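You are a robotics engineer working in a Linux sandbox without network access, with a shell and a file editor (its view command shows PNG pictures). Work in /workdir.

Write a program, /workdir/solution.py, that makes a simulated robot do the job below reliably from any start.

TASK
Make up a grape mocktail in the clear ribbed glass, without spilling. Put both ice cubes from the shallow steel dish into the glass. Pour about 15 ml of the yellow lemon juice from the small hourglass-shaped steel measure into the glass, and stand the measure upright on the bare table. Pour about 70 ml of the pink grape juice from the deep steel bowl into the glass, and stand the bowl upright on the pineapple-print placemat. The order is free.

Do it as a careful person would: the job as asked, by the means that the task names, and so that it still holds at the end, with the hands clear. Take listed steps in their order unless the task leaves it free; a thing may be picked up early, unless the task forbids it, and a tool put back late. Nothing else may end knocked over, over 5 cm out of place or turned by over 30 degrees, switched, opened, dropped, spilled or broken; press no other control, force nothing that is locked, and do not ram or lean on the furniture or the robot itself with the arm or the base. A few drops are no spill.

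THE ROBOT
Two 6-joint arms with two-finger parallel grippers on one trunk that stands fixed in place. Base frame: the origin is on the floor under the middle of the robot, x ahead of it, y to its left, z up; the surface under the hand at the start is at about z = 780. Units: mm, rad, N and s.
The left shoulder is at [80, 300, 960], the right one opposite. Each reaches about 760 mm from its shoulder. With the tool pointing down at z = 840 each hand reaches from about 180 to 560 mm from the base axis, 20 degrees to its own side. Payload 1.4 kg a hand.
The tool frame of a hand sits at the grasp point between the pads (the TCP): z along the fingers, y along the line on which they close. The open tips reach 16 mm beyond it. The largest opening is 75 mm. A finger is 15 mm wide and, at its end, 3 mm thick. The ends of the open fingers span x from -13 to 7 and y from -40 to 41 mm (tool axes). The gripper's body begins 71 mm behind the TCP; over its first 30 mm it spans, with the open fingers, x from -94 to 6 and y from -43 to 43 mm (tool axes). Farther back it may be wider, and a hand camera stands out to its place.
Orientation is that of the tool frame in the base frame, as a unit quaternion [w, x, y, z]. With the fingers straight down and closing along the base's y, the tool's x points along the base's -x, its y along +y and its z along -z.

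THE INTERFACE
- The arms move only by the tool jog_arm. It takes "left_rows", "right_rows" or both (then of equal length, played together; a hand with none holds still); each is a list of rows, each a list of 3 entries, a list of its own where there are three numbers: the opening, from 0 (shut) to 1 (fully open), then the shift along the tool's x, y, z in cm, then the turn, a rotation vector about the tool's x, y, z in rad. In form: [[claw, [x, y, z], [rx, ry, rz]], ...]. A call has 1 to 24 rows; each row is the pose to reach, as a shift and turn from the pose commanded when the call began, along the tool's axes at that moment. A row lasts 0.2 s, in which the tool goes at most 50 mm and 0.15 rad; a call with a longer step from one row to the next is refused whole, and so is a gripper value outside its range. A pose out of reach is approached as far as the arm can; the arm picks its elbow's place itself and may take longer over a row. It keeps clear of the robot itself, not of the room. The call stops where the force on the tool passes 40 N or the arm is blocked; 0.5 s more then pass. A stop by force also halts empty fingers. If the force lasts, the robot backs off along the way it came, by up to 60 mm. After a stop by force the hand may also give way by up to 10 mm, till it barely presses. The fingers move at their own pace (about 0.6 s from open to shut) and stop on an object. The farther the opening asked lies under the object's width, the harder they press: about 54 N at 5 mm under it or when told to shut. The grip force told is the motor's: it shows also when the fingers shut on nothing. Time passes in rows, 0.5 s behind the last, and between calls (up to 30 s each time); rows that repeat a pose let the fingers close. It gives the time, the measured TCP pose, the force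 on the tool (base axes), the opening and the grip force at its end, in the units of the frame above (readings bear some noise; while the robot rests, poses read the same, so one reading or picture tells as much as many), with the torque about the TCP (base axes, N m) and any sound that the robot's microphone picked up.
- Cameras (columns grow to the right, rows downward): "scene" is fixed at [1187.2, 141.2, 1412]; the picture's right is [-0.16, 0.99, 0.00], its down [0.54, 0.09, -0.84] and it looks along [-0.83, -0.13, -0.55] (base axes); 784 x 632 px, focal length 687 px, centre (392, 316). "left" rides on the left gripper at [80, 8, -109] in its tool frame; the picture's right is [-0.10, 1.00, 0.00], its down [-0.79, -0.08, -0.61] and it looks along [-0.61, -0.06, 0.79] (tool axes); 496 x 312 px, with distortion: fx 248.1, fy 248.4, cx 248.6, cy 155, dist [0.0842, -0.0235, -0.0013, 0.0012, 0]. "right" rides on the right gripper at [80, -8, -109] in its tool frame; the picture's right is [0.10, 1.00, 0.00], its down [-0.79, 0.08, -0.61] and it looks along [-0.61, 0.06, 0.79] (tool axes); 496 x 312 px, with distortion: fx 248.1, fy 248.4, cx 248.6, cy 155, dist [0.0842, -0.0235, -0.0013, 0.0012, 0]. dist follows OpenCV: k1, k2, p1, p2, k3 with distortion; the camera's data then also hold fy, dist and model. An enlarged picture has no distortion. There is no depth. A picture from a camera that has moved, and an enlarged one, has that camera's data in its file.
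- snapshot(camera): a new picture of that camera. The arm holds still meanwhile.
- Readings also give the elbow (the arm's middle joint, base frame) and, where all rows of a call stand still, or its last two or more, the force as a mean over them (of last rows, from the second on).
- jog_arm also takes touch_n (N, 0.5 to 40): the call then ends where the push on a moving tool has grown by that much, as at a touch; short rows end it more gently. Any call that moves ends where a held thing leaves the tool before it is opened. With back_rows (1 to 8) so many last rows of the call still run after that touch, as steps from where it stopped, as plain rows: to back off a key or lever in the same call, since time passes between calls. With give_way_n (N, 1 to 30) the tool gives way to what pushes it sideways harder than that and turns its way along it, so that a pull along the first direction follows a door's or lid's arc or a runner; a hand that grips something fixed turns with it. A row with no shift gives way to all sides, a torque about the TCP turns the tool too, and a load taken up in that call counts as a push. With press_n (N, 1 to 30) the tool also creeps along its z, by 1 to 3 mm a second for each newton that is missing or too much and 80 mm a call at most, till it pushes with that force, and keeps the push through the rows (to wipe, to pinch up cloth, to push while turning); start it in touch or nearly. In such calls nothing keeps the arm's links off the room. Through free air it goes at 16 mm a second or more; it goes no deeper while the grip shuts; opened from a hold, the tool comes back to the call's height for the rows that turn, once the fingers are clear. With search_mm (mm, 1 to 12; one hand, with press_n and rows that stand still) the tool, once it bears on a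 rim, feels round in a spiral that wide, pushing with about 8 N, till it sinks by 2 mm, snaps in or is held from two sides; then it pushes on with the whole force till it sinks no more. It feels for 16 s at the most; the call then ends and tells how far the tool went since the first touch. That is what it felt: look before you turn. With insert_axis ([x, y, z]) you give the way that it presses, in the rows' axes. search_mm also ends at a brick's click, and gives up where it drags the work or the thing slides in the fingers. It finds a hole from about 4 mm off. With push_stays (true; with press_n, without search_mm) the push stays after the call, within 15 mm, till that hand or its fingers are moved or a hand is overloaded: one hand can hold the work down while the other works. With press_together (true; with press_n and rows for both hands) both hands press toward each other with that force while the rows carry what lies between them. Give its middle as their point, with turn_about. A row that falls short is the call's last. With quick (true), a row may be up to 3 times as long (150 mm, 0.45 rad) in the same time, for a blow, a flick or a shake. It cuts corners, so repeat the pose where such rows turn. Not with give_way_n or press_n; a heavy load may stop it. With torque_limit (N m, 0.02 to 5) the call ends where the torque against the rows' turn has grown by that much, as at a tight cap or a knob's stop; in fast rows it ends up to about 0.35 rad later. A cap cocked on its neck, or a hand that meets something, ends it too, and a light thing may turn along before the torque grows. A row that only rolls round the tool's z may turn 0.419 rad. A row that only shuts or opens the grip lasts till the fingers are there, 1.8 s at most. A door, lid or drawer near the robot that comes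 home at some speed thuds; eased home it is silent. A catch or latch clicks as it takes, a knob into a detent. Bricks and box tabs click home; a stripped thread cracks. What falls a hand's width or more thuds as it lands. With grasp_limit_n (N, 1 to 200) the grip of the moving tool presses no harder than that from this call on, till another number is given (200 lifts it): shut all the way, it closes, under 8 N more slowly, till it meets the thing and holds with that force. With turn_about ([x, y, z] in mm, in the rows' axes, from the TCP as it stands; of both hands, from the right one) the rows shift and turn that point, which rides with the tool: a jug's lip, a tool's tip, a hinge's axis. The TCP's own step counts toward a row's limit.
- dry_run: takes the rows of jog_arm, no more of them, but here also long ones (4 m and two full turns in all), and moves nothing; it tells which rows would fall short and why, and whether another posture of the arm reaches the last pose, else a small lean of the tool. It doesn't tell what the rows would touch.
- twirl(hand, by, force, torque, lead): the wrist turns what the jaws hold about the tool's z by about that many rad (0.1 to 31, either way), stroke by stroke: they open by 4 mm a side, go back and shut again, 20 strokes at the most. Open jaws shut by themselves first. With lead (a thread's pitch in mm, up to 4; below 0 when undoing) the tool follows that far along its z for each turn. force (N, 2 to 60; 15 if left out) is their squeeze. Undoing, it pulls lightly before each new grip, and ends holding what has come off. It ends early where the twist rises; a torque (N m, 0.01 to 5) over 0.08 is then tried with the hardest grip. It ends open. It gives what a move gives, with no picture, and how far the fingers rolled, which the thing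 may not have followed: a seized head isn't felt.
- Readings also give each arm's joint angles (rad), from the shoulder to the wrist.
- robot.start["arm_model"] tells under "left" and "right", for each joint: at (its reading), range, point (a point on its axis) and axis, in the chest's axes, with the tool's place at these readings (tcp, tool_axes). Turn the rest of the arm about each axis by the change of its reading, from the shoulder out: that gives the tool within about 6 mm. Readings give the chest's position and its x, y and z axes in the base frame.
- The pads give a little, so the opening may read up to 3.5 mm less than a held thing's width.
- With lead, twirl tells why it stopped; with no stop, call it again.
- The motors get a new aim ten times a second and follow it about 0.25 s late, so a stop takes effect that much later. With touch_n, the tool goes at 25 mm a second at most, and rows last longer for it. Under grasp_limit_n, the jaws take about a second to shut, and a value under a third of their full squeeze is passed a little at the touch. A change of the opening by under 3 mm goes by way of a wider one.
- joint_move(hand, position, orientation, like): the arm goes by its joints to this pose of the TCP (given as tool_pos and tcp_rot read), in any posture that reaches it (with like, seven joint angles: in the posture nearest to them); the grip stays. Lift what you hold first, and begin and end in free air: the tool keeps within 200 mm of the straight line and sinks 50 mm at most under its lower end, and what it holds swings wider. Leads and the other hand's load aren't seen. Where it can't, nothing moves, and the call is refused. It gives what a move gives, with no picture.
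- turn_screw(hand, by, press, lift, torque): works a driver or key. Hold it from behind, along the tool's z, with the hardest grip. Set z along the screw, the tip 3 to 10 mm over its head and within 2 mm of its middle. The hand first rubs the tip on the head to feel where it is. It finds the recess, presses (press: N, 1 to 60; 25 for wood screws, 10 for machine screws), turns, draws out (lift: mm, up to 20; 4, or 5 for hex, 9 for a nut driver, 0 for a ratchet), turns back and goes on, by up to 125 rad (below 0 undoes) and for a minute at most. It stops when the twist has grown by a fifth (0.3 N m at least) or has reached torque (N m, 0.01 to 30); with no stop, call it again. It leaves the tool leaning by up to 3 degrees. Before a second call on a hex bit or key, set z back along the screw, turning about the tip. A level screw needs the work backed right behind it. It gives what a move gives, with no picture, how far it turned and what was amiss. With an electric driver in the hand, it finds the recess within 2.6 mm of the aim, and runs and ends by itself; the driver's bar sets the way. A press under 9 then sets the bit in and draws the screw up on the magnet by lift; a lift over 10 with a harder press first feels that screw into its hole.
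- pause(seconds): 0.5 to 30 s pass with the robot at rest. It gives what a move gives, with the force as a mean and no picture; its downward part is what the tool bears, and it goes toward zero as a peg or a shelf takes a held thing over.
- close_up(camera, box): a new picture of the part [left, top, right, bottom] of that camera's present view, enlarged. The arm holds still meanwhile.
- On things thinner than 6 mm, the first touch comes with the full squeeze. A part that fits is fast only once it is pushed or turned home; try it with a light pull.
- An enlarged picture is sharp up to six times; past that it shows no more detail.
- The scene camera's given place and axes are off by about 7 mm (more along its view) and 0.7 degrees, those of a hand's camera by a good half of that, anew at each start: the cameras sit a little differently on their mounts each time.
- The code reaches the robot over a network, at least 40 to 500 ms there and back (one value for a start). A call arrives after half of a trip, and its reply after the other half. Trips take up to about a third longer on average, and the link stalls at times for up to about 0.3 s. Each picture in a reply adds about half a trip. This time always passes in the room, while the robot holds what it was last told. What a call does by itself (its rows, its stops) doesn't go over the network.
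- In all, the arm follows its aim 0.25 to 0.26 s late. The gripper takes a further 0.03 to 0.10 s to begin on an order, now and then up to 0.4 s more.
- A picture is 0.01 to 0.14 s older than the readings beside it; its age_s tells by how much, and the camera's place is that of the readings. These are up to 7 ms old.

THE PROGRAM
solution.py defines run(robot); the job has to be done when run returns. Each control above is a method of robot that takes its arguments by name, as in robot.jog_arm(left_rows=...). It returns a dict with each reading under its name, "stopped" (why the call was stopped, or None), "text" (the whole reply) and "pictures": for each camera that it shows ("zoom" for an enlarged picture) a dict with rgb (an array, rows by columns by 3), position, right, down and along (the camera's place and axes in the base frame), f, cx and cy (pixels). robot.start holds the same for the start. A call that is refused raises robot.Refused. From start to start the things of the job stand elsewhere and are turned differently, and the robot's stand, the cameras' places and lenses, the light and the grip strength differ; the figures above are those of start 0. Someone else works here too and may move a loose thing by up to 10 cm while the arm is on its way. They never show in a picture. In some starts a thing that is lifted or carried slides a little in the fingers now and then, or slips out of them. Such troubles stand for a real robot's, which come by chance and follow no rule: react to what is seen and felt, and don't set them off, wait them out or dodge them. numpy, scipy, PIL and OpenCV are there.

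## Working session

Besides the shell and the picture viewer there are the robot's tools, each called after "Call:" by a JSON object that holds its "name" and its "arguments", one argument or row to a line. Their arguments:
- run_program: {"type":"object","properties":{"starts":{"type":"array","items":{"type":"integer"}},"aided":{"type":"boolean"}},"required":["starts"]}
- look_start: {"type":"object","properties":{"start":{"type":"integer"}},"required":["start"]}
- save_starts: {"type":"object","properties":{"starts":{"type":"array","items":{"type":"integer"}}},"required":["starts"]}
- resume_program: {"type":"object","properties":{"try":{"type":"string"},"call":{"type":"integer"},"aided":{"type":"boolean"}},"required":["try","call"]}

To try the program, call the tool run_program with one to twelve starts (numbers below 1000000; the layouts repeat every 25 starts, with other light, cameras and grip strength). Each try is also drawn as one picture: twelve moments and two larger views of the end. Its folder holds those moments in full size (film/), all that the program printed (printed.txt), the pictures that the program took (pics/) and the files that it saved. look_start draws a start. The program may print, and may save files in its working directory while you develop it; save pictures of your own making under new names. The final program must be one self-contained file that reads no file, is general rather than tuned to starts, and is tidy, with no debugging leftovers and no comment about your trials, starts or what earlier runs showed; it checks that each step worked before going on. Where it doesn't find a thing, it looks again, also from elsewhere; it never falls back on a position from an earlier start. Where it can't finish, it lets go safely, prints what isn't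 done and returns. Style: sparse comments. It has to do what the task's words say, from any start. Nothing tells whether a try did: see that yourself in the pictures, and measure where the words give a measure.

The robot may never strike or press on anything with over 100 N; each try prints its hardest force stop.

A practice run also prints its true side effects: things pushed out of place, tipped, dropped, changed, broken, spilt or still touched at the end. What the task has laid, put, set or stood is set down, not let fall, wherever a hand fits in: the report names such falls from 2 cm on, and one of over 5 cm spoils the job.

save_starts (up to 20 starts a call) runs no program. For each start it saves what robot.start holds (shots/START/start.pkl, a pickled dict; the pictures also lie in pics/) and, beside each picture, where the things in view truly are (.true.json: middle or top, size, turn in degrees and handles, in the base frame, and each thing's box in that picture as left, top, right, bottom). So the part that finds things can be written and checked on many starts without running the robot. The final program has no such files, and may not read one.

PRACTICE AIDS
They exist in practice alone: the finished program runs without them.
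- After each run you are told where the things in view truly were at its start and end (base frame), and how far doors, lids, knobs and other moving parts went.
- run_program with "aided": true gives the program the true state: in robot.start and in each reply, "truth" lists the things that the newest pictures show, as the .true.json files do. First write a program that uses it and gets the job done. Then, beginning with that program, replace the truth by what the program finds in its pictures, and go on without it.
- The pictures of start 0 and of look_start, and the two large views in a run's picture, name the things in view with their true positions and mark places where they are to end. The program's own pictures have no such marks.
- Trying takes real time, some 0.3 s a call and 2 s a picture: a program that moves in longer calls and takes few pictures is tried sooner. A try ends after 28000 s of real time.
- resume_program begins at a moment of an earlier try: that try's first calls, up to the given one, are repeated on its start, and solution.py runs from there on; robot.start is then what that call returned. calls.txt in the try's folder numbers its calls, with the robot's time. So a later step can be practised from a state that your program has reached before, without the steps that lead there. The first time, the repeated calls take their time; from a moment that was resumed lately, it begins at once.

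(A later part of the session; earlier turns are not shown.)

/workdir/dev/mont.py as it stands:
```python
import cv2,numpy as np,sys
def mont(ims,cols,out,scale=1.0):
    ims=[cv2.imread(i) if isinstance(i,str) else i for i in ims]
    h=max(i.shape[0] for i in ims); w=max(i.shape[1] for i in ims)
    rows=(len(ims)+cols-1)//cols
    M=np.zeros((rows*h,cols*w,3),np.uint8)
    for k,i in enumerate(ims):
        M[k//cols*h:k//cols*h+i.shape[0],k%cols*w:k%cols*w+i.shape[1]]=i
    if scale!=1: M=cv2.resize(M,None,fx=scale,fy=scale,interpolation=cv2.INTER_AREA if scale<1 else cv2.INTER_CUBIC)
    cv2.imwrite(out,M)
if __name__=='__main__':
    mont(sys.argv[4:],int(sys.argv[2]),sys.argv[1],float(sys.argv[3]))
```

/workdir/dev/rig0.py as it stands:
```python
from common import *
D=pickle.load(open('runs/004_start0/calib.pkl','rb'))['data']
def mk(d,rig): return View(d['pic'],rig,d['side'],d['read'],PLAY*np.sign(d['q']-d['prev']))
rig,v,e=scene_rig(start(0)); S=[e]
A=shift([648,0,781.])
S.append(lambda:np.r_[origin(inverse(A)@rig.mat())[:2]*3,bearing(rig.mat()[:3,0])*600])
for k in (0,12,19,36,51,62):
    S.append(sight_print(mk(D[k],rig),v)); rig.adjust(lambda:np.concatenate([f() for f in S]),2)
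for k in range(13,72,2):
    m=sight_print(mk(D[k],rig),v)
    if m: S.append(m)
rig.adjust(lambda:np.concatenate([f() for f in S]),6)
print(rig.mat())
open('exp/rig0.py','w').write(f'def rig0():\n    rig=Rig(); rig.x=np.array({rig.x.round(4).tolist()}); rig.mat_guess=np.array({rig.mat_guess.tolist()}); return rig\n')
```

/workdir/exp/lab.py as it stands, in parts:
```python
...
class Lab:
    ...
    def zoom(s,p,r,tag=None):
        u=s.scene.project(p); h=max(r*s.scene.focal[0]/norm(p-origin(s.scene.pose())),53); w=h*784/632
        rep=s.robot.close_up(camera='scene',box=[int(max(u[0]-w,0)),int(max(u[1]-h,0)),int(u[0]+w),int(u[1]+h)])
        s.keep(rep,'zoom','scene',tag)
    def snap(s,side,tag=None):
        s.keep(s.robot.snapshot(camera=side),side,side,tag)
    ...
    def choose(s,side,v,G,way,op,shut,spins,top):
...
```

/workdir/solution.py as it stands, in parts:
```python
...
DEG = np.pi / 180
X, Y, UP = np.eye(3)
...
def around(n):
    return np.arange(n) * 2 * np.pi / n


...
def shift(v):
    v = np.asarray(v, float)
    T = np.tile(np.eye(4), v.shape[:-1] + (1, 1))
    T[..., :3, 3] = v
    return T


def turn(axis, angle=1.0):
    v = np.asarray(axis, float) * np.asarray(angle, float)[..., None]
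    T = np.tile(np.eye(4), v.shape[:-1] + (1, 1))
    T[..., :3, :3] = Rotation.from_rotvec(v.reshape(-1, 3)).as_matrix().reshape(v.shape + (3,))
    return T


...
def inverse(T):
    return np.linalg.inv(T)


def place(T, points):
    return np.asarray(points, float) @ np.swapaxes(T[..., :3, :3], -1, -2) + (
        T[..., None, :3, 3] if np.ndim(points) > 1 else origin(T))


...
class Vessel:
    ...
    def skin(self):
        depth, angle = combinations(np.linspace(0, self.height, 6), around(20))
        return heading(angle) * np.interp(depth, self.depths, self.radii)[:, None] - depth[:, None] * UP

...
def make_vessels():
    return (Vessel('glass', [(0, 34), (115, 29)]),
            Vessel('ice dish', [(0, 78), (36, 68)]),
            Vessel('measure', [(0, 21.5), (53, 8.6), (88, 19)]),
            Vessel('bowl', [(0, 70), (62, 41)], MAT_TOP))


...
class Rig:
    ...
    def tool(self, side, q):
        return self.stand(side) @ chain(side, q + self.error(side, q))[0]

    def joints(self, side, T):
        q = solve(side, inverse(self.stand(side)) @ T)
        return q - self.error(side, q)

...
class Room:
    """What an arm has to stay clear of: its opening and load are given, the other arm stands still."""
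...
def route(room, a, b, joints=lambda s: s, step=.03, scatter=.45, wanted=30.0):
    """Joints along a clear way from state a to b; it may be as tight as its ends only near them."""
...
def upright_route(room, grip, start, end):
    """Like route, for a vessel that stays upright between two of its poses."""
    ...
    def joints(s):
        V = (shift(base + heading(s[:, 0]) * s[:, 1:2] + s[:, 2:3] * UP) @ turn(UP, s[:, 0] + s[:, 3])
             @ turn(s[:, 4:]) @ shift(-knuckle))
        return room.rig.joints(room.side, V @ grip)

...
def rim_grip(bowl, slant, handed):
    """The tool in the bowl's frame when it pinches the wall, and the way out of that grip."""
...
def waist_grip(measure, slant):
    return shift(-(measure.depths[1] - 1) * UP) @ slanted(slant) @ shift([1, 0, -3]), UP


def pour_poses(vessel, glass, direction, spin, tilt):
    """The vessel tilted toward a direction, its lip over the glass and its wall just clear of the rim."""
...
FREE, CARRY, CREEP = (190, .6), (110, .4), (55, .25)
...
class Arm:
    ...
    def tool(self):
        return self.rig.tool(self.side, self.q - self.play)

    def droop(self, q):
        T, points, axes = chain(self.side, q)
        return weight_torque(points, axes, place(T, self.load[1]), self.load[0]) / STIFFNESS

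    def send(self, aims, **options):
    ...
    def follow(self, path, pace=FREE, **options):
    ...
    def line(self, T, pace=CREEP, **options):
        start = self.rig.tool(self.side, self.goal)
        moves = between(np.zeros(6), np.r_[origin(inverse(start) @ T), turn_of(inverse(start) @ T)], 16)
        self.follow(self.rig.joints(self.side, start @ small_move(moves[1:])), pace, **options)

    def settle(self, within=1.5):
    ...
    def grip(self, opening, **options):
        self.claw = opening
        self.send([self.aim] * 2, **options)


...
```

```bash
cd /workdir && cat exp/rig0.py exp/lab.py exp/e1.py dev/common.py dev/layouts.py dev/t4.py
```

```text
def rig0():
    rig=Rig(); rig.x=np.array([0.7032, 0.1239, 0.3532, -0.5512, -0.6842, -0.6431, 0.1592, -0.0002, 0.0, 0.0, 0.0, -0.0042, 0.0508, -0.8251, -0.4079, 1.006, -0.3961, 0.0954, -0.0511, -0.3916, -0.0001, 0.003, 0.7258, 0.3562, -0.1525, -0.2731, 0.7522, 0.0, -0.4057, -0.6376, -0.2373, 0.2051, 0.0, 1.1562, 0.1439, 0.7583, 0.6959, 0.695, 0.7399, 0.136, 0.3677, -0.2892, -0.0457, 0.3097, 0.1051, 0.7091, 1.0535, -0.265, -0.36, 0.9279, 0.8801, 0.0, -0.4213, -0.3478, -0.3198, 0.2619, 0.0, -0.2518, 0.0991, -1.403, 0.0413, 0.0483, 0.2791]); rig.mat_guess=np.array([[1.0, 0.0, 0.0, 640.0], [0.0, 1.0, 0.0, 0.0], [0.0, 0.0, 1.0, 781.0], [0.0, 0.0, 0.0, 1.0]]); return rig
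import pickle
np.set_printoptions(precision=3,suppress=True,linewidth=200)
class Lab:
    def __init__(s,robot):
        s.robot=robot; s.rig=rig0(); s.arms={k:Arm(robot,s.rig,k) for k in SIDES}
        s.V=s.glass,s.dish,s.measure,s.bowl=make_vessels()
        for v,p in zip(s.V,((426,-60),(370,170),(368,-212),(728,-50))): v.at=np.r_[p,v.top]
        s.scene=View(robot.snapshot(camera='scene')['pictures']['scene'],s.rig,'scene'); s.log=[]
    def zoom(s,p,r,tag=None):
        u=s.scene.project(p); h=max(r*s.scene.focal[0]/norm(p-origin(s.scene.pose())),53); w=h*784/632
        rep=s.robot.close_up(camera='scene',box=[int(max(u[0]-w,0)),int(max(u[1]-h,0)),int(u[0]+w),int(u[1]+h)])
        s.keep(rep,'zoom','scene',tag)
    def snap(s,side,tag=None):
        s.keep(s.robot.snapshot(camera=side),side,side,tag)
    def keep(s,rep,key,cam,tag):
        s.log.append(dict(tag=tag,cam=cam,pic=rep['pictures'][key],q={k:(a.q,a.play) for k,a in s.arms.items()},truth=rep.get('truth')))
        print('  ',tag,[(t['name'],t['centre'],t['yaw'],t['tilt'],t['foot_top_z'])+tuple((k,t[k]) for k in t if k not in('name','centre','yaw','tilt','foot_top_z','size')) for t in rep['truth'] if t['name'] in s.watch])
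        pickle.dump(s.log,open('log.pkl','wb'))
    def choose(s,side,v,G,way,op,shut,spins,top):
        others=[o for o in s.V if o is not v]
        A=around(72); P=shift(v.at)@turn(UP,A[:,None])@shift(np.array([0*way,45*way,90*way]))@G
        m=merit(Room(s.rig,side,others,None,op),s.rig.joints(side,P)); k=m.argmax(); q0=s.rig.joints(side,P[k,0])
        g,d=combinations(around(24),spins)
        Q=s.rig.joints(side,pour_poses(v,s.glass,g[:,None],d[:,None],np.radians([0,14,35,60,top])[None])@G)
        m2=merit(Room(s.rig,side,others,None,shut,place(inverse(G),v.skin())),Q,7)-.15*np.nan_to_num(abs(Q[:,0]-q0).max(1))
        j=m2.argmax(); print('plan',m[k],m2[j],A[k]/DEG,g[j]/DEG,d[j]/DEG,q0,Q[j,0],Q[j,-1])
        return A[k],g[j],d[j]
    def pour(s,side,v,G,way,op,shut,spins,tilts,mass,lift=90,rate=.07):
        a=s.arms[side]; rig=s.rig; others=[o for o in s.V if o is not v]
        A,g,d=s.choose(side,v,G,way,op,shut,spins,max(tilts))
        V0=shift(v.at)@turn(UP,A); a.claw=op
        a.follow(route(Room(rig,side,s.V),a.goal,rig.joints(side,V0@shift(lift*way)@G))); a.settle()
        a.line(V0@G); a.settle(); print('miss',origin(a.tool())-origin(V0@G))
        s.zoom(v.at-30*UP,v.radius+50,'pre'); a.grip(0); print('opening',a.opening); s.zoom(v.at-30*UP,v.radius+50,'shut')
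        a.load=(mass,place(inverse(G),[0,0,-40]))
        a.line(shift(60*UP)@V0@G); print('lift err',a.q-a.goal,'droop',a.droop(a.goal),a.opening); s.zoom(v.at+30*UP,v.radius+50,'lifted'); s.snap(side,'lifted')
        room=Room(rig,side,others,None,shut,place(inverse(G),v.skin()))
        way_in=upright_route(room,G,shift(60*UP)@V0,pour_poses(v,s.glass,g,d,np.array(0.)))
        a.follow(way_in,CARRY); t0=0
        for i,t in enumerate(tilts):
            a.follow(rig.joints(side,pour_poses(v,s.glass,g,d,np.linspace(t0,t,20)*DEG)@G),(60,.2 if i==0 else rate)); t0=t
            if i==0: a.settle()
            a.send([a.aim]*5)
            Vn=a.tool()@inverse(G); print('tilt',t,round(lean(Vn)/DEG,1),origin(Vn)-origin(pour_poses(v,s.glass,g,d,np.array(t*DEG))),a.opening)
            s.zoom(s.glass.at-(30 if v is s.measure else 0)*UP,85 if v is s.measure else 125,(v.name,t))
            if i%3==0: s.snap(side,(v.name,t))
        a.follow(rig.joints(side,pour_poses(v,s.glass,g,d,np.linspace(t0,0,20)*DEG)@G),CARRY)
        a.follow(way_in[::-1],CARRY); a.line(V0@G); a.settle(); a.load=(0,np.zeros(3)); a.grip(op); a.line(V0@shift(lift*way)@G)
        s.zoom(s.glass.at-60*UP,60,'after')
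def run(robot):
    s=Lab(robot)
    for a in s.arms.values(): a.line(shift(80*UP)@a.tool(),FREE)
    s.watch=['spirit measure']
    s.pour('right',s.measure,*waist_grip(s.measure,-40*DEG),64,20,around(24),[14,22,30,38,46,54,62,72,84,100],.07)
    s.watch=['steel bowl']
    s.pour('right',s.bowl,*rim_grip(s.bowl,55*DEG,1),30,5,np.radians(np.arange(75,286,15)),[25,34,39,44,48,52,56,60,65,75],.2,50,.05)
import sys,glob,pickle,json,time
sys.path.insert(0,'/workdir/dev')
for _f in sorted(glob.glob('/workdir/src/*.py')): exec(compile(open(_f).read(),_f,'exec'))
from layouts import layout
from mont import mont
np.set_printoptions(precision=2,suppress=True,linewidth=200)
def start(s): return pickle.load(open(f'/workdir/shots/{s}/start.pkl','rb'))
def scene_rig(d):
    rig=Rig(); v=View(d['pictures']['scene'],rig,'scene'); rig.mat_guess=find_mat(v)
    for reach in (20,8,5):
        e=sight_mat_edges(v,reach); rig.adjust(e)
    return rig,v,e
def true_to_est(rig,L): return rig.mat()@inverse(shift([*L['mat'],MAT_TOP])@turn(UP,L['yaw']))
def bgr(a): return np.ascontiguousarray(np.uint8(np.clip(a,0,255))[...,::-1])
exec(open('/workdir/exp/rig0.py').read())
def loadpic(p):
    c=json.load(open(p+'.json')); c['rgb']=cv2.imread(p+'.png')[:,:,::-1].copy(); return c
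def side_view(v,c,half,S,z0,z1):
    """picture resampled on the vertical plane through c that faces the camera"""
    d=unit((origin(v.pose())-c)*[1,1,0]); u=np.cross(UP,d)
    a,z=np.meshgrid(np.arange(-half,half,1/S),np.arange(z1,z0,-1/S))
    return v.flatten(c*[1,1,0]+a[...,None]*u+z[...,None]*UP)[0]
def draw(im,v,P,col=(0,0,255),S=1,o=(0,0)):
    for u in (v.project(P)+.5-o)*S-.5: cv2.circle(im,tuple(np.int32(np.round(u*16))),10,col,-1,cv2.LINE_AA,4)
import json,numpy as np
def layout(s):
    T={}
    for c in ('scene','left','right'):
        for t in json.load(open(f'/workdir/shots/{s}/pics/000_{c}.true.json'))['things']:
            T.setdefault(t['name'],{})[tuple(t.get('centre',t.get('top')))]=t
    one=lambda n:np.array(list(T[n])[0][:2])
    mat=list(T['pineapple print placemat'].values())[0]; o=np.array(mat['own_corners'])
    e=(o[3]-o[0])[:2]; yaw=np.round(np.arctan2(e[1],e[0])/np.pi*4)*np.pi/4; c=np.array(mat['centre'][:2])
    R=np.array([[np.cos(yaw),-np.sin(yaw)],[np.sin(yaw),np.cos(yaw)]])
    return dict(glass=one('ribbed glass'),measure=one('spirit measure'),bowl=one('steel bowl'),mat=c,yaw=yaw,dish=c+R@[-278,170],
       cubes=[(*(c+R@[-309,197]),np.radians(-104)+yaw),(*(c+R@[-240,145]),np.radians(-3)+yaw)])
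from common import *
for s in range(25):
    t0=time.time()
    L=layout(s); rig=Rig(); rig.mat_guess=shift([*L['mat'],MAT_TOP])@turn(UP,L['yaw'])
    V=glass,dish,measure,bowl=make_vessels()
    for v,k in zip(V,('glass','dish','measure','bowl')): v.at=np.r_[L[k],v.top]
    out=f'{s:2d}'
    for v,grips,op,shut,tilts,spins in ((measure,[waist_grip(measure,b*DEG) for b in (-42,-33)],64,20,[0,14,30,55,80],around(24)),(bowl,[rim_grip(bowl,b*DEG,h) for b in (22,45,60) for h in (1,-1)],30,5,[0,20,40,60,75],np.radians(np.arange(75,286,15)))):
      for side in SIDES:
        out+=' | '+side[0]
        for G,way in grips:
            others=[o for o in V if o is not v]
            P=shift(v.at)@turn(UP,around(72)[:,None])@shift(np.array([0*way,45*way,90*UP]))@G
            m1=merit(Room(rig,side,others,None,op),rig.joints(side,P)).max()
            if m1<0: out+='   -    '; continue
            g,d=combinations(around(24),spins)
            P=pour_poses(v,glass,g[:,None],d[:,None],np.radians(tilts)[None])@G
            m=merit(Room(rig,side,others,None,shut,place(inverse(G),v.skin())),rig.joints(side,P),10)
            out+=f' {m1:.1f}/{m.max():.1f}'
    print(out,round(time.time()-t0,1))
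```

View /workdir/start0/pics/000_scene.png

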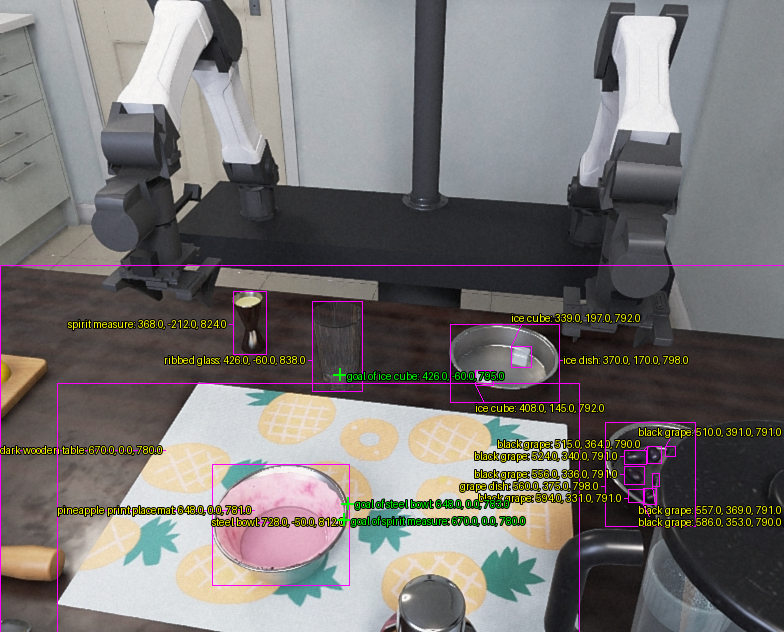

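```bash
cd /workdir && ls runs/006_start0 runs/006_start0/pics | head -70; cat runs/006_start0/calls.txt | cut -c1-150 | head -70; cat runs/006_start0/printed.txt | cut -c1-200
```

```text
runs/006_start0:
calls.txt
film
film.png
log.pkl
pics
printed.txt
solution.py

runs/006_start0/pics:
000_left.json
000_left.png
000_right.json
000_right.png
000_scene.json
000_scene.png
001_scene.json
001_scene.png
008_zoom.json
008_zoom.png
011_zoom.json
011_zoom.png
013_zoom.json
013_zoom.png
014_right.json
014_right.png
019_zoom.json
019_zoom.png
020_right.json
020_right.png
024_zoom.json
024_zoom.png
028_zoom.json
028_zoom.png
032_zoom.json
032_zoom.png
033_right.json
033_right.png
037_zoom.json
037_zoom.png
041_zoom.json
041_zoom.png
045_zoom.json
045_zoom.png
046_right.json
046_right.png
050_zoom.json
050_zoom.png
054_zoom.json
054_zoom.png
059_zoom.json
059_zoom.png
061_right.json
061_right.png
075_zoom.json
075_zoom.png
1 0.1 s snapshot
2 1.5 s jog_arm
3 2.9 s jog_arm
4 6.9 s jog_arm
5 9.9 s jog_arm
6 10.7 s jog_arm
7 10.7 s close_up
8 12.2 s jog_arm
9 12.2 s close_up
10 14.7 s jog_arm
11 14.7 s close_up
12 14.8 s snapshot
13 17.7 s jog_arm
14 20.2 s jog_arm
15 21.8 s jog_arm
16 21.9 s close_up
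17 22.0 s snapshot
18 25.4 s jog_arm
19 27.0 s jog_arm
20 27.3 s close_up
21 30.8 s jog_arm
22 32.3 s jog_arm
23 32.4 s close_up
24 35.8 s jog_arm
25 37.4 s jog_arm
26 37.5 s close_up
27 37.6 s snapshot
28 41.0 s jog_arm
29 42.7 s jog_arm
30 42.8 s close_up
31 46.2 s jog_arm
32 47.8 s jog_arm
33 47.9 s close_up
34 51.3 s jog_arm
35 52.9 s jog_arm
36 53.0 s close_up
37 53.1 s snapshot
38 56.9 s jog_arm
39 58.5 s jog_arm
40 58.5 s close_up
41 62.8 s jog_arm
42 64.4 s jog_arm
43 64.5 s close_up
44 67.9 s jog_arm
45 71.3 s jog_arm
46 72.9 s jog_arm
47 73.0 s close_up
48 73.1 s snapshot
49 76.5 s jog_arm
50 79.9 s jog_arm
51 82.7 s jog_arm
52 85.1 s jog_arm
53 85.8 s jog_arm
54 86.6 s jog_arm
55 87.4 s jog_arm
56 88.2 s jog_arm
57 89.4 s jog_arm
58 92.4 s jog_arm
59 92.5 s close_up
60 96.6 s jog_arm
61 97.3 s jog_arm
62 98.1 s jog_arm
63 100.3 s jog_arm
64 101.1 s jog_arm
plan 1.121921791876016 0.7562714038665227 265.0 135.0 150.0 [-0.19   0.517  2.189  0.526 -0.728  1.411] [ 0.11   0.852  1.181  1.237 -0.729  1.347] [0.7   0.248 2.039 0.12  0.932 1.274]
miss [-1.171  0.123  0.842]
   pre [('spirit measure', [368.0, -212.0, 824.0], -96.0, 0, [780.0, 868.0])]
opening 22.8
   shut [('spirit measure', [368.0, -212.0, 825.0], -97.0, 0, [780.0, 869.0])]
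lift err [-0.003 -0.003 -0.     0.009 -0.003 -0.003] droop [ 0.     0.002  0.002 -0.002  0.01  -0.   ] 22.8
   lifted [('spirit measure', [367.0, -212.0, 884.0], -97.0, 0, [840.0, 929.0])]
   lifted [('spirit measure', [367.0, -212.0, 884.0], -97.0, 0, [840.0, 929.0])]
tilt 14 13.5 [-0.244 -0.802 -0.743] 22.8
   ('measure', 14) [('spirit measure', [459.0, -94.0, 913.0], -78.0, 14, [863.0, 963.0])]
   ('measure', 14) [('spirit measure', [459.0, -94.0, 913.0], -78.0, 14, [863.0, 963.0])]
tilt 22 21.5 [-0.95  -1.137 -1.174] 22.8
   ('measure', 22) [('spirit measure', [461.0, -97.0, 907.0], -80.0, 22, [855.0, 959.0])]
tilt 30 30.0 [-0.664 -0.36  -0.246] 22.8
   ('measure', 30) [('spirit measure', [463.0, -99.0, 905.0], -81.0, 30, [852.0, 958.0])]
tilt 38 37.7 [-0.634 -0.443 -1.003] 22.8
   ('measure', 38) [('spirit measure', [464.0, -99.0, 905.0], -84.0, 38, [852.0, 958.0])]
   ('measure', 38) [('spirit measure', [464.0, -99.0, 905.0], -84.0, 38, [852.0, 958.0])]
tilt 46 45.8 [-0.603 -0.085 -0.763] 22.8
   ('measure', 46) [('spirit measure', [466.0, -101.0, 905.0], -88.0, 46, [853.0, 957.0])]
tilt 54 54.1 [-0.713  1.009  0.049] 22.8
   ('measure', 54) [('spirit measure', [467.0, -101.0, 908.0], -92.0, 54, [858.0, 958.0])]
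tilt 62 61.8 [-0.839  0.189  0.002] 22.8
   ('measure', 62) [('spirit measure', [467.0, -102.0, 911.0], -99.0, 62, [864.0, 957.0])]
   ('measure', 62) [('spirit measure', [467.0, -102.0, 911.0], -99.0, 62, [864.0, 957.0])]
tilt 72 71.8 [-0.282  0.182  1.117] 22.8
   ('measure', 72) [('spirit measure', [468.0, -103.0, 917.0], -110.0, 72, [876.0, 959.0])]
tilt 84 83.8 [0.265 0.569 0.581] 22.6
   ('measure', 84) [('spirit measure', [467.0, -100.0, 928.0], -127.0, 84, [894.0, 962.0])]
tilt 100 99.9 [-0.28   0.085  2.825] 22.6
   ('measure', 100) [('spirit measure', [462.0, -97.0, 943.0], -151.0, 100, [906.0, 980.0])]
   ('measure', 100) [('spirit measure', [462.0, -97.0, 943.0], -151.0, 100, [906.0, 980.0])]
   after [('spirit measure', [367.0, -212.0, 824.0], -98.0, 0, [780.0, 868.0])]
plan 1.1508491672606005 0.9452571628925512 244.99999999999997 119.99999999999999 165.0 [0.323 1.103 1.036 0.028 0.365 0.761] [-0.027  0.234  2.109 -0.144 -0.521  0.174] [ 0.758 -0.009  2.272 -0.454  0
miss [ 0.003  0.12  -0.653]
Traceback (most recent call last):
  File "solution.py", line 774, in run
    s.pour('right',s.bowl,*rim_grip(s.bowl,55*DEG,1),30,5,np.radians(np.arange(75,286,15)),[25,34,39,44,48,52,56,60,65,75],.2,50,.05)
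    ~~~~~~^^^^^^^^^^^^^^^^^^^^^^^^^^^^^^^^^^^^^^^^^^^^^^^^^^^^^^^^^^^^^^^^^^^^^^^^^^^^^^^^^^^^^^^^^^^^^^^^^^^^^^^^^^^^^^^^^^^^^^^^^^^
  File "solution.py", line 752, in pour
    s.zoom(v.at-30*UP,v.radius+50,'pre'); a.grip(0); print('opening',a.opening); s.zoom(v.at-30*UP,v.radius+50,'shut')
    ~~~~~~^^^^^^^^^^^^^^^^^^^^^^^^^^^^^^
  File "solution.py", line 729, in zoom
    rep=s.robot.close_up(camera='scene',box=[int(max(u[0]-w,0)),int(max(u[1]-h,0)),int(u[0]+w),int(u[1]+h)])
Refused: 638 is not a number from 0 to 632
```

```bash
cd /workdir && P=runs/006_start0/pics; python3 dev/mont.py view/m.png 4 0.5 $P/019_zoom.png $P/024_zoom.png $P/028_zoom.png $P/032_zoom.png $P/037_zoom.png $P/041_zoom.png $P/045_zoom.png $P/050_zoom.png $P/054_zoom.png $P/059_zoom.png $P/075_zoom.png $P/008_zoom.png
```

```text
(no output)
```

View /workdir/view/m.png

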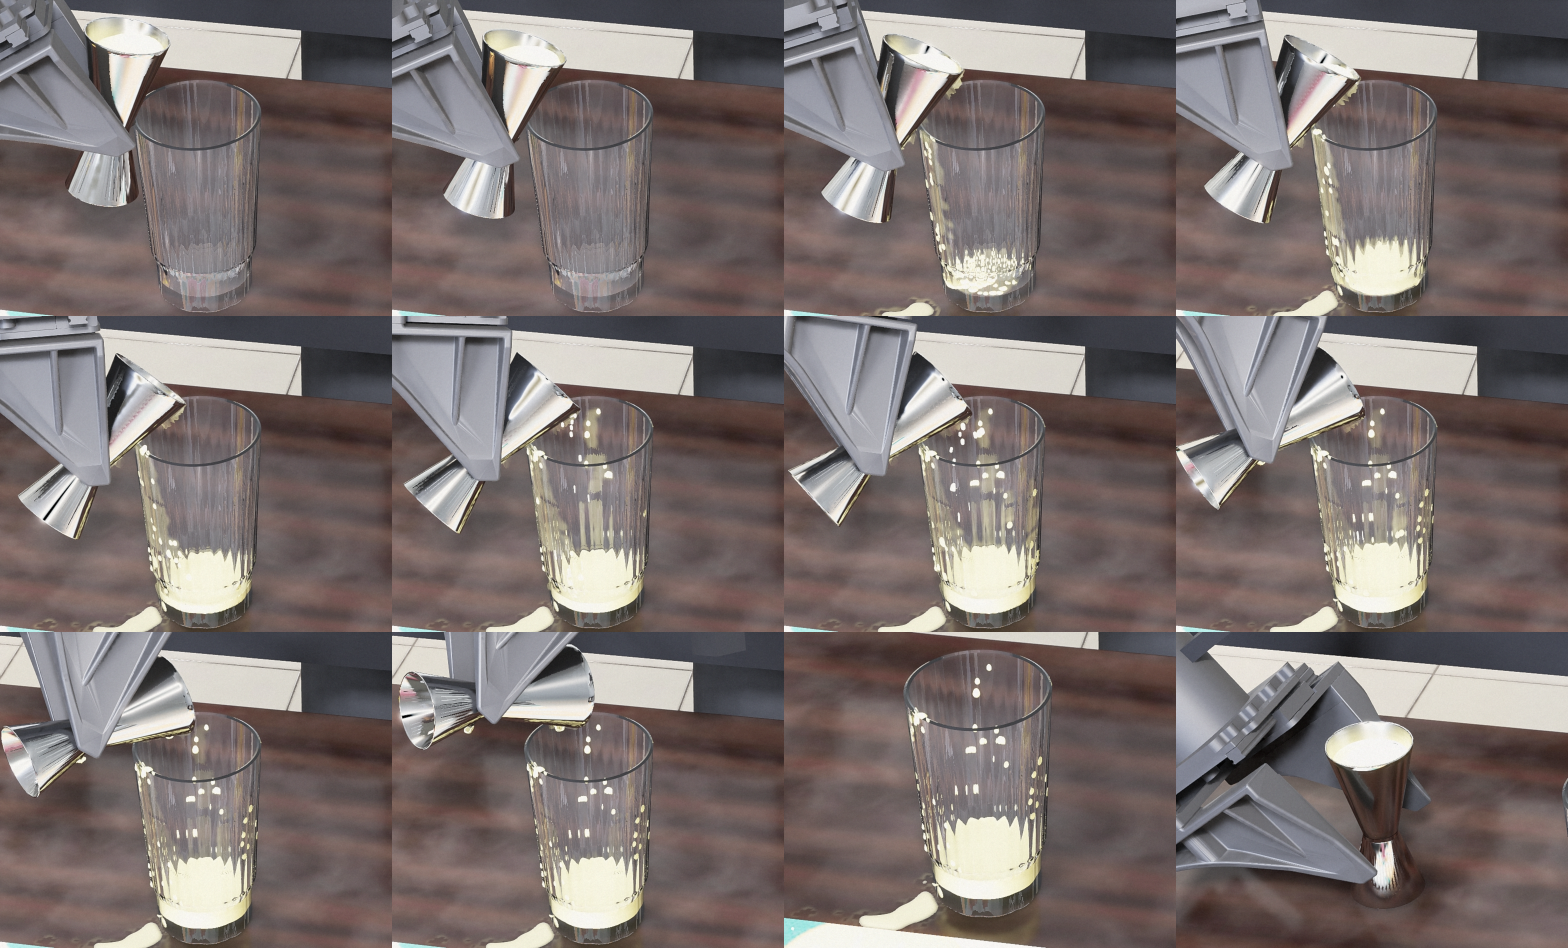

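```bash
cd /workdir && python3 - <<'E'
import re
s=open('exp/lab.py').read()
s=s.replace("box=[int(max(u[0]-w,0)),int(max(u[1]-h,0)),int(u[0]+w),int(u[1]+h)]","box=[int(max(u[0]-w,0)),int(max(u[1]-h,0)),int(min(u[0]+w,784)),int(min(u[1]+h,632))]")
s+='''
    def pick(s,side,v,G,way,op,shut,spins,top,mass,lift=90):
        a=s.arms[side]; rig=s.rig; others=[o for o in s.V if o is not v]
        A,g,d=s.choose(side,v,G,way,op,shut,spins,top)
        V0=shift(v.at)@turn(UP,A); a.claw=op
        a.follow(route(Room(rig,side,s.V),a.goal,rig.joints(side,V0@shift(lift*way)@G)))
        a.line(V0@G); a.settle(); a.grip(0); print('opening',a.opening)
        a.load=(mass,place(inverse(G),[0,0,-40]))
        a.line(shift(60*UP)@V0@G); print('lift err',a.q-a.goal,'droop',a.droop(a.goal),a.opening)
        s.room=Room(rig,side,others,None,shut,place(inverse(G),v.skin()))
        s.V0,s.g,s.d=V0,g,d
        return a
def variant():
    import os
    for i in range(99):
        try: os.mkdir(f'/workdir/exp/lock/{i}'); print('variant',i); return i
        except FileExistsError: pass
'''
open('exp/lab.py','w').write(s)
E
cat > exp/e2.py <<'E'
def run(robot):
    import os,time
    print(os.getcwd(),time.time())
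    try: k=variant()
    except Exception as e: print('no lock',e); k=0
    s=Lab(robot); s.watch=['spirit measure','steel bowl']
    s.arms['right'].line(shift(80*UP)@s.arms['right'].tool(),FREE)
    s.glass=make_vessels()[0]; s.glass.at=np.array([540,-200,860.])
    if k==0:
        v=s.measure; G,way=waist_grip(v,-40*DEG); a=s.pick('right',v,G,way,64,20,around(24),110,.07)
    else:
        v=s.bowl; G,way=rim_grip(v,55*DEG,1); a=s.pick('right',v,G,way,30,5,np.radians(np.arange(75,286,15)),100,.2,50)
        s.zoom(v.at+30*UP,v.radius+50,'lifted'); s.snap('right','lifted')
    a.follow(upright_route(s.room,G,shift(60*UP)@s.V0,pour_poses(v,s.glass,s.g,s.d,np.array(0.))),CARRY)
    a.follow(s.rig.joints('right',pour_poses(v,s.glass,s.g,s.d,np.linspace(0,110 if k==0 else 100,40)*DEG)@G),(110,.5))
    a.send([a.aim]*8); s.snap('right','empty'); s.zoom(s.glass.at-30*UP,150,'empty')
    print(time.time())
E
mkdir -p exp/lock; rm -rf exp/lock/*; cat src/*.py exp/rig0.py exp/lab.py exp/e2.py > solution.py
```

```text
(no output)
```

Call:
{"name": "run_program", "arguments": {
  "starts": [0,0],
  "aided": true
}}

```text
start 0: the program ran to its end; ended at 26 s after 14 calls; force stops 0; side effects: jigger tipped; spilled 25 ml or g; jigger is still touched; something was spilt; picture: runs/007_start0/film.png
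truly, at the start (base frame, mm): ice cube middle [339.0, 197.0, 792.0], turned -104.0 degrees; ribbed glass middle [426.0, -60.0, 838.0], turned -100.0 degrees; ice cube middle [408.0, 145.0, 792.0], turned -3.0 degrees; spirit measure middle [368.0, -212.0, 824.0], turned -96.0 degrees; dark wooden table top [670.0, 0.0, 780.0], turned -90.0 degrees; steel bowl middle [728.0, -50.0, 812.0], turned 82.0 degrees; pineapple print placemat middle [648.0, 0.0, 781.0], its own corners [[468.0, 260.0, 781.0], [468.0, -260.0, 781.0], [828.0, -260.0, 781.0], [828.0, 260.0, 781.0]], 100% lying open; ice dish middle [370.0, 170.0, 798.0], turned -90.0 degrees; black grape middle [524.0, 340.0, 791.0], turned -83.0 degrees; black grape middle [515.0, 364.0, 790.0], turned -174.0 degrees; black grape middle [510.0, 391.0, 791.0], turned 67.0 degrees; black grape middle [556.0, 336.0, 791.0], turned 39.0 degrees; black grape middle [557.0, 369.0, 791.0], turned 119.0 degrees; grape dish middle [560.0, 375.0, 798.0], turned -90.0 degrees; black grape middle [586.0, 353.0, 790.0], turned -62.0 degrees; black grape middle [594.0, 331.0, 791.0], turned -145.0 degrees
truly, at the end (base frame, mm): ice cube middle [339.0, 197.0, 792.0], turned -104.0 degrees; ribbed glass middle [426.0, -60.0, 838.0], turned -100.0 degrees; ice cube middle [408.0, 145.0, 792.0], turned -3.0 degrees; spirit measure middle [569.0, -231.0, 912.0], turned -146.0 degrees; steel bowl middle [728.0, -50.0, 812.0], turned 82.0 degrees; pineapple print placemat middle [648.0, 0.0, 781.0], its own corners [[468.0, 260.0, 781.0], [468.0, -260.0, 781.0], [828.0, -260.0, 781.0], [828.0, 260.0, 781.0]], 100% lying open; ice dish middle [370.0, 170.0, 798.0], turned -90.0 degrees; black grape middle [524.0, 340.0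, 791.0], turned -83.0 degrees; black grape middle [515.0, 364.0, 790.0], turned -174.0 degrees; black grape middle [510.0, 391.0, 791.0], turned 67.0 degrees; black grape middle [556.0, 336.0, 791.0], turned 39.0 degrees; black grape middle [557.0, 369.0, 791.0], turned 119.0 degrees; grape dish middle [560.0, 375.0, 798.0], turned -90.0 degrees; black grape middle [586.0, 353.0, 790.0], turned -62.0 degrees; black grape middle [594.0, 331.0, 791.0], turned -145.0 degrees; black grape middle [607.0, 369.0, 790.0], turned 50.0 degrees
/workdir/runs/007_start0 1797980624.324747
variant 0
plan 1.121921791876016 0.5898964280219691 265.0 135.0 119.99999999999999 [-0.19   0.517  2.189  0.526 -0.728  1.411] [-0.181  1.041  0.967  1.067 -0.728  1.649] [ 0.166  0.605  2.338 -1.324  0.337  0.932]
opening 23.1
lift err [ 0.002  0.002 -0.002  0.009 -0.003  0.002] droop [ 0.     0.002  0.002 -0.002  0.01  -0.   ] 23.1
   empty [('spirit measure', [569.0, -231.0, 912.0], -146.0, 110, [870.0, 954.0]), ('steel bowl', [728.0, -50.0, 812.0], 82.0, 0, [781.0, 843.0])]
   empty [('spirit measure', [569.0, -231.0, 912.0], -146.0, 110, [870.0, 954.0]), ('steel bowl', [728.0, -50.0, 812.0], 82.0, 0, [781.0, 843.0])]
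1797980718.4620354
```

Call:
{"name": "run_program", "arguments": {
  "starts": [0],
  "aided": true
}}

```text
start 0: the program crashed; ended at 12 s after 9 calls; force stops 0; side effects: juice bowl is still touched; picture: runs/008_start0/film.png
truly, at the start (base frame, mm): ice cube middle [339.0, 197.0, 792.0], turned -104.0 degrees; ribbed glass middle [426.0, -60.0, 838.0], turned -100.0 degrees; ice cube middle [408.0, 145.0, 792.0], turned -3.0 degrees; spirit measure middle [368.0, -212.0, 824.0], turned -96.0 degrees; dark wooden table top [670.0, 0.0, 780.0], turned -90.0 degrees; steel bowl middle [728.0, -50.0, 812.0], turned 82.0 degrees; pineapple print placemat middle [648.0, 0.0, 781.0], its own corners [[468.0, 260.0, 781.0], [468.0, -260.0, 781.0], [828.0, -260.0, 781.0], [828.0, 260.0, 781.0]], 100% lying open; ice dish middle [370.0, 170.0, 798.0], turned -90.0 degrees; black grape middle [524.0, 340.0, 791.0], turned -83.0 degrees; black grape middle [515.0, 364.0, 790.0], turned -174.0 degrees; black grape middle [510.0, 391.0, 791.0], turned 67.0 degrees; black grape middle [556.0, 336.0, 791.0], turned 39.0 degrees; black grape middle [557.0, 369.0, 791.0], turned 119.0 degrees; grape dish middle [560.0, 375.0, 798.0], turned -90.0 degrees; black grape middle [586.0, 353.0, 790.0], turned -62.0 degrees; black grape middle [594.0, 331.0, 791.0], turned -145.0 degrees
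truly, at the end (base frame, mm): ice cube middle [339.0, 197.0, 792.0], turned -104.0 degrees; ribbed glass middle [426.0, -60.0, 838.0], turned -100.0 degrees; ice cube middle [408.0, 145.0, 792.0], turned -3.0 degrees; steel bowl middle [726.0, -57.0, 845.0], turned 77.0 degrees; pineapple print placemat middle [648.0, 0.0, 781.0], its own corners [[468.0, 260.0, 781.0], [468.0, -260.0, 781.0], [828.0, -260.0, 781.0], [828.0, 260.0, 781.0]], 100% lying open; ice dish middle [370.0, 170.0, 798.0], turned -90.0 degrees; black grape middle [524.0, 340.0, 791.0], turned -83.0 degrees; black grape middle [515.0, 364.0, 790.0], turned -174.0 degrees; black grape middle [510.0, 391.0, 791.0], turned 67.0 degrees; black grape middle [556.0, 336.0, 791.0], turned 39.0 degrees; black grape middle [557.0, 369.0, 791.0], turned 119.0 degrees; grape dish middle [560.0, 375.0, 798.0], turned -90.0 degrees; bar spoon middle [865.0, -160.0, 784.0], turned -90.0 degrees; black grape middle [586.0, 353.0, 790.0], turned -62.0 degrees; black grape middle [594.0, 331.0, 791.0], turned -145.0 degrees; black grape middle [607.0, 369.0, 790.0], turned 50.0 degrees
/workdir/runs/008_start0 1797980791.4350982
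variant 1
plan 1.1508491672606005 -1.0 244.99999999999997 0.0 75.0 [0.323 1.103 1.036 0.028 0.365 0.761] [ 0.356    nan    nan    nan -0.313 -2.473] [ 0.314    nan    nan    nan -0.111 -2.965]
opening 4.8
lift err [ 0.005  0.015 -0.002 -0.002  0.001  0.012] droop [ 0.     0.017  0.011  0.043  0.003 -0.014] 4.4
   lifted [('spirit measure', [368.0, -212.0, 824.0], -96.0, 0, [780.0, 868.0]), ('steel bowl', [726.0, -57.0, 845.0], 77.0, 16, [790.0, 900.0])]
   lifted [('spirit measure', [368.0, -212.0, 824.0], -96.0, 0, [780.0, 868.0]), ('steel bowl', [726.0, -57.0, 845.0], 77.0, 16, [790.0, 900.0])]
Traceback (most recent call last):
  File "solution.py", line 798, in run
    a.follow(upright_route(s.room,G,shift(60*UP)@s.V0,pour_poses(v,s.glass,s.g,s.d,np.array(0.))),CARRY)
    ~~~~~~~~^^^^^^^^^^^^^^^^^^^^^^^^^^^^^^^^^^^^^^^^^^^^^^^^^^^^^^^^^^^^^^^^^^^^^^^^^^^^^^^^^^^^^^^^^^^^
  File "solution.py", line 679, in follow
    path = np.vstack([self.goal, path])
ValueError: all the input array dimensions except for the concatenation axis must match exactly, but along dimension 1, the array at index 0 has size 6 and the array at index 1 has size 1
```

```bash
cd /workdir && ls runs/008_start0/pics runs/008_start0/film; P=runs/008_start0; python3 dev/mont.py view/m.png 2 1 $P/pics/*_zoom.png $P/pics/01*_right.png
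```

```text
runs/008_start0/film:
00_0s.png
01_0s.png
02_0s.png
03_0s.png
04_0s.png
05_0s.png
06_7s.png
07_7s.png
08_7s.png
09_7s.png
10_12s.png
11_12s.png

runs/008_start0/pics:
000_left.json
000_left.png
000_right.json
000_right.png
000_scene.json
000_scene.png
001_scene.json
001_scene.png
009_zoom.json
009_zoom.png
010_right.json
010_right.png
```

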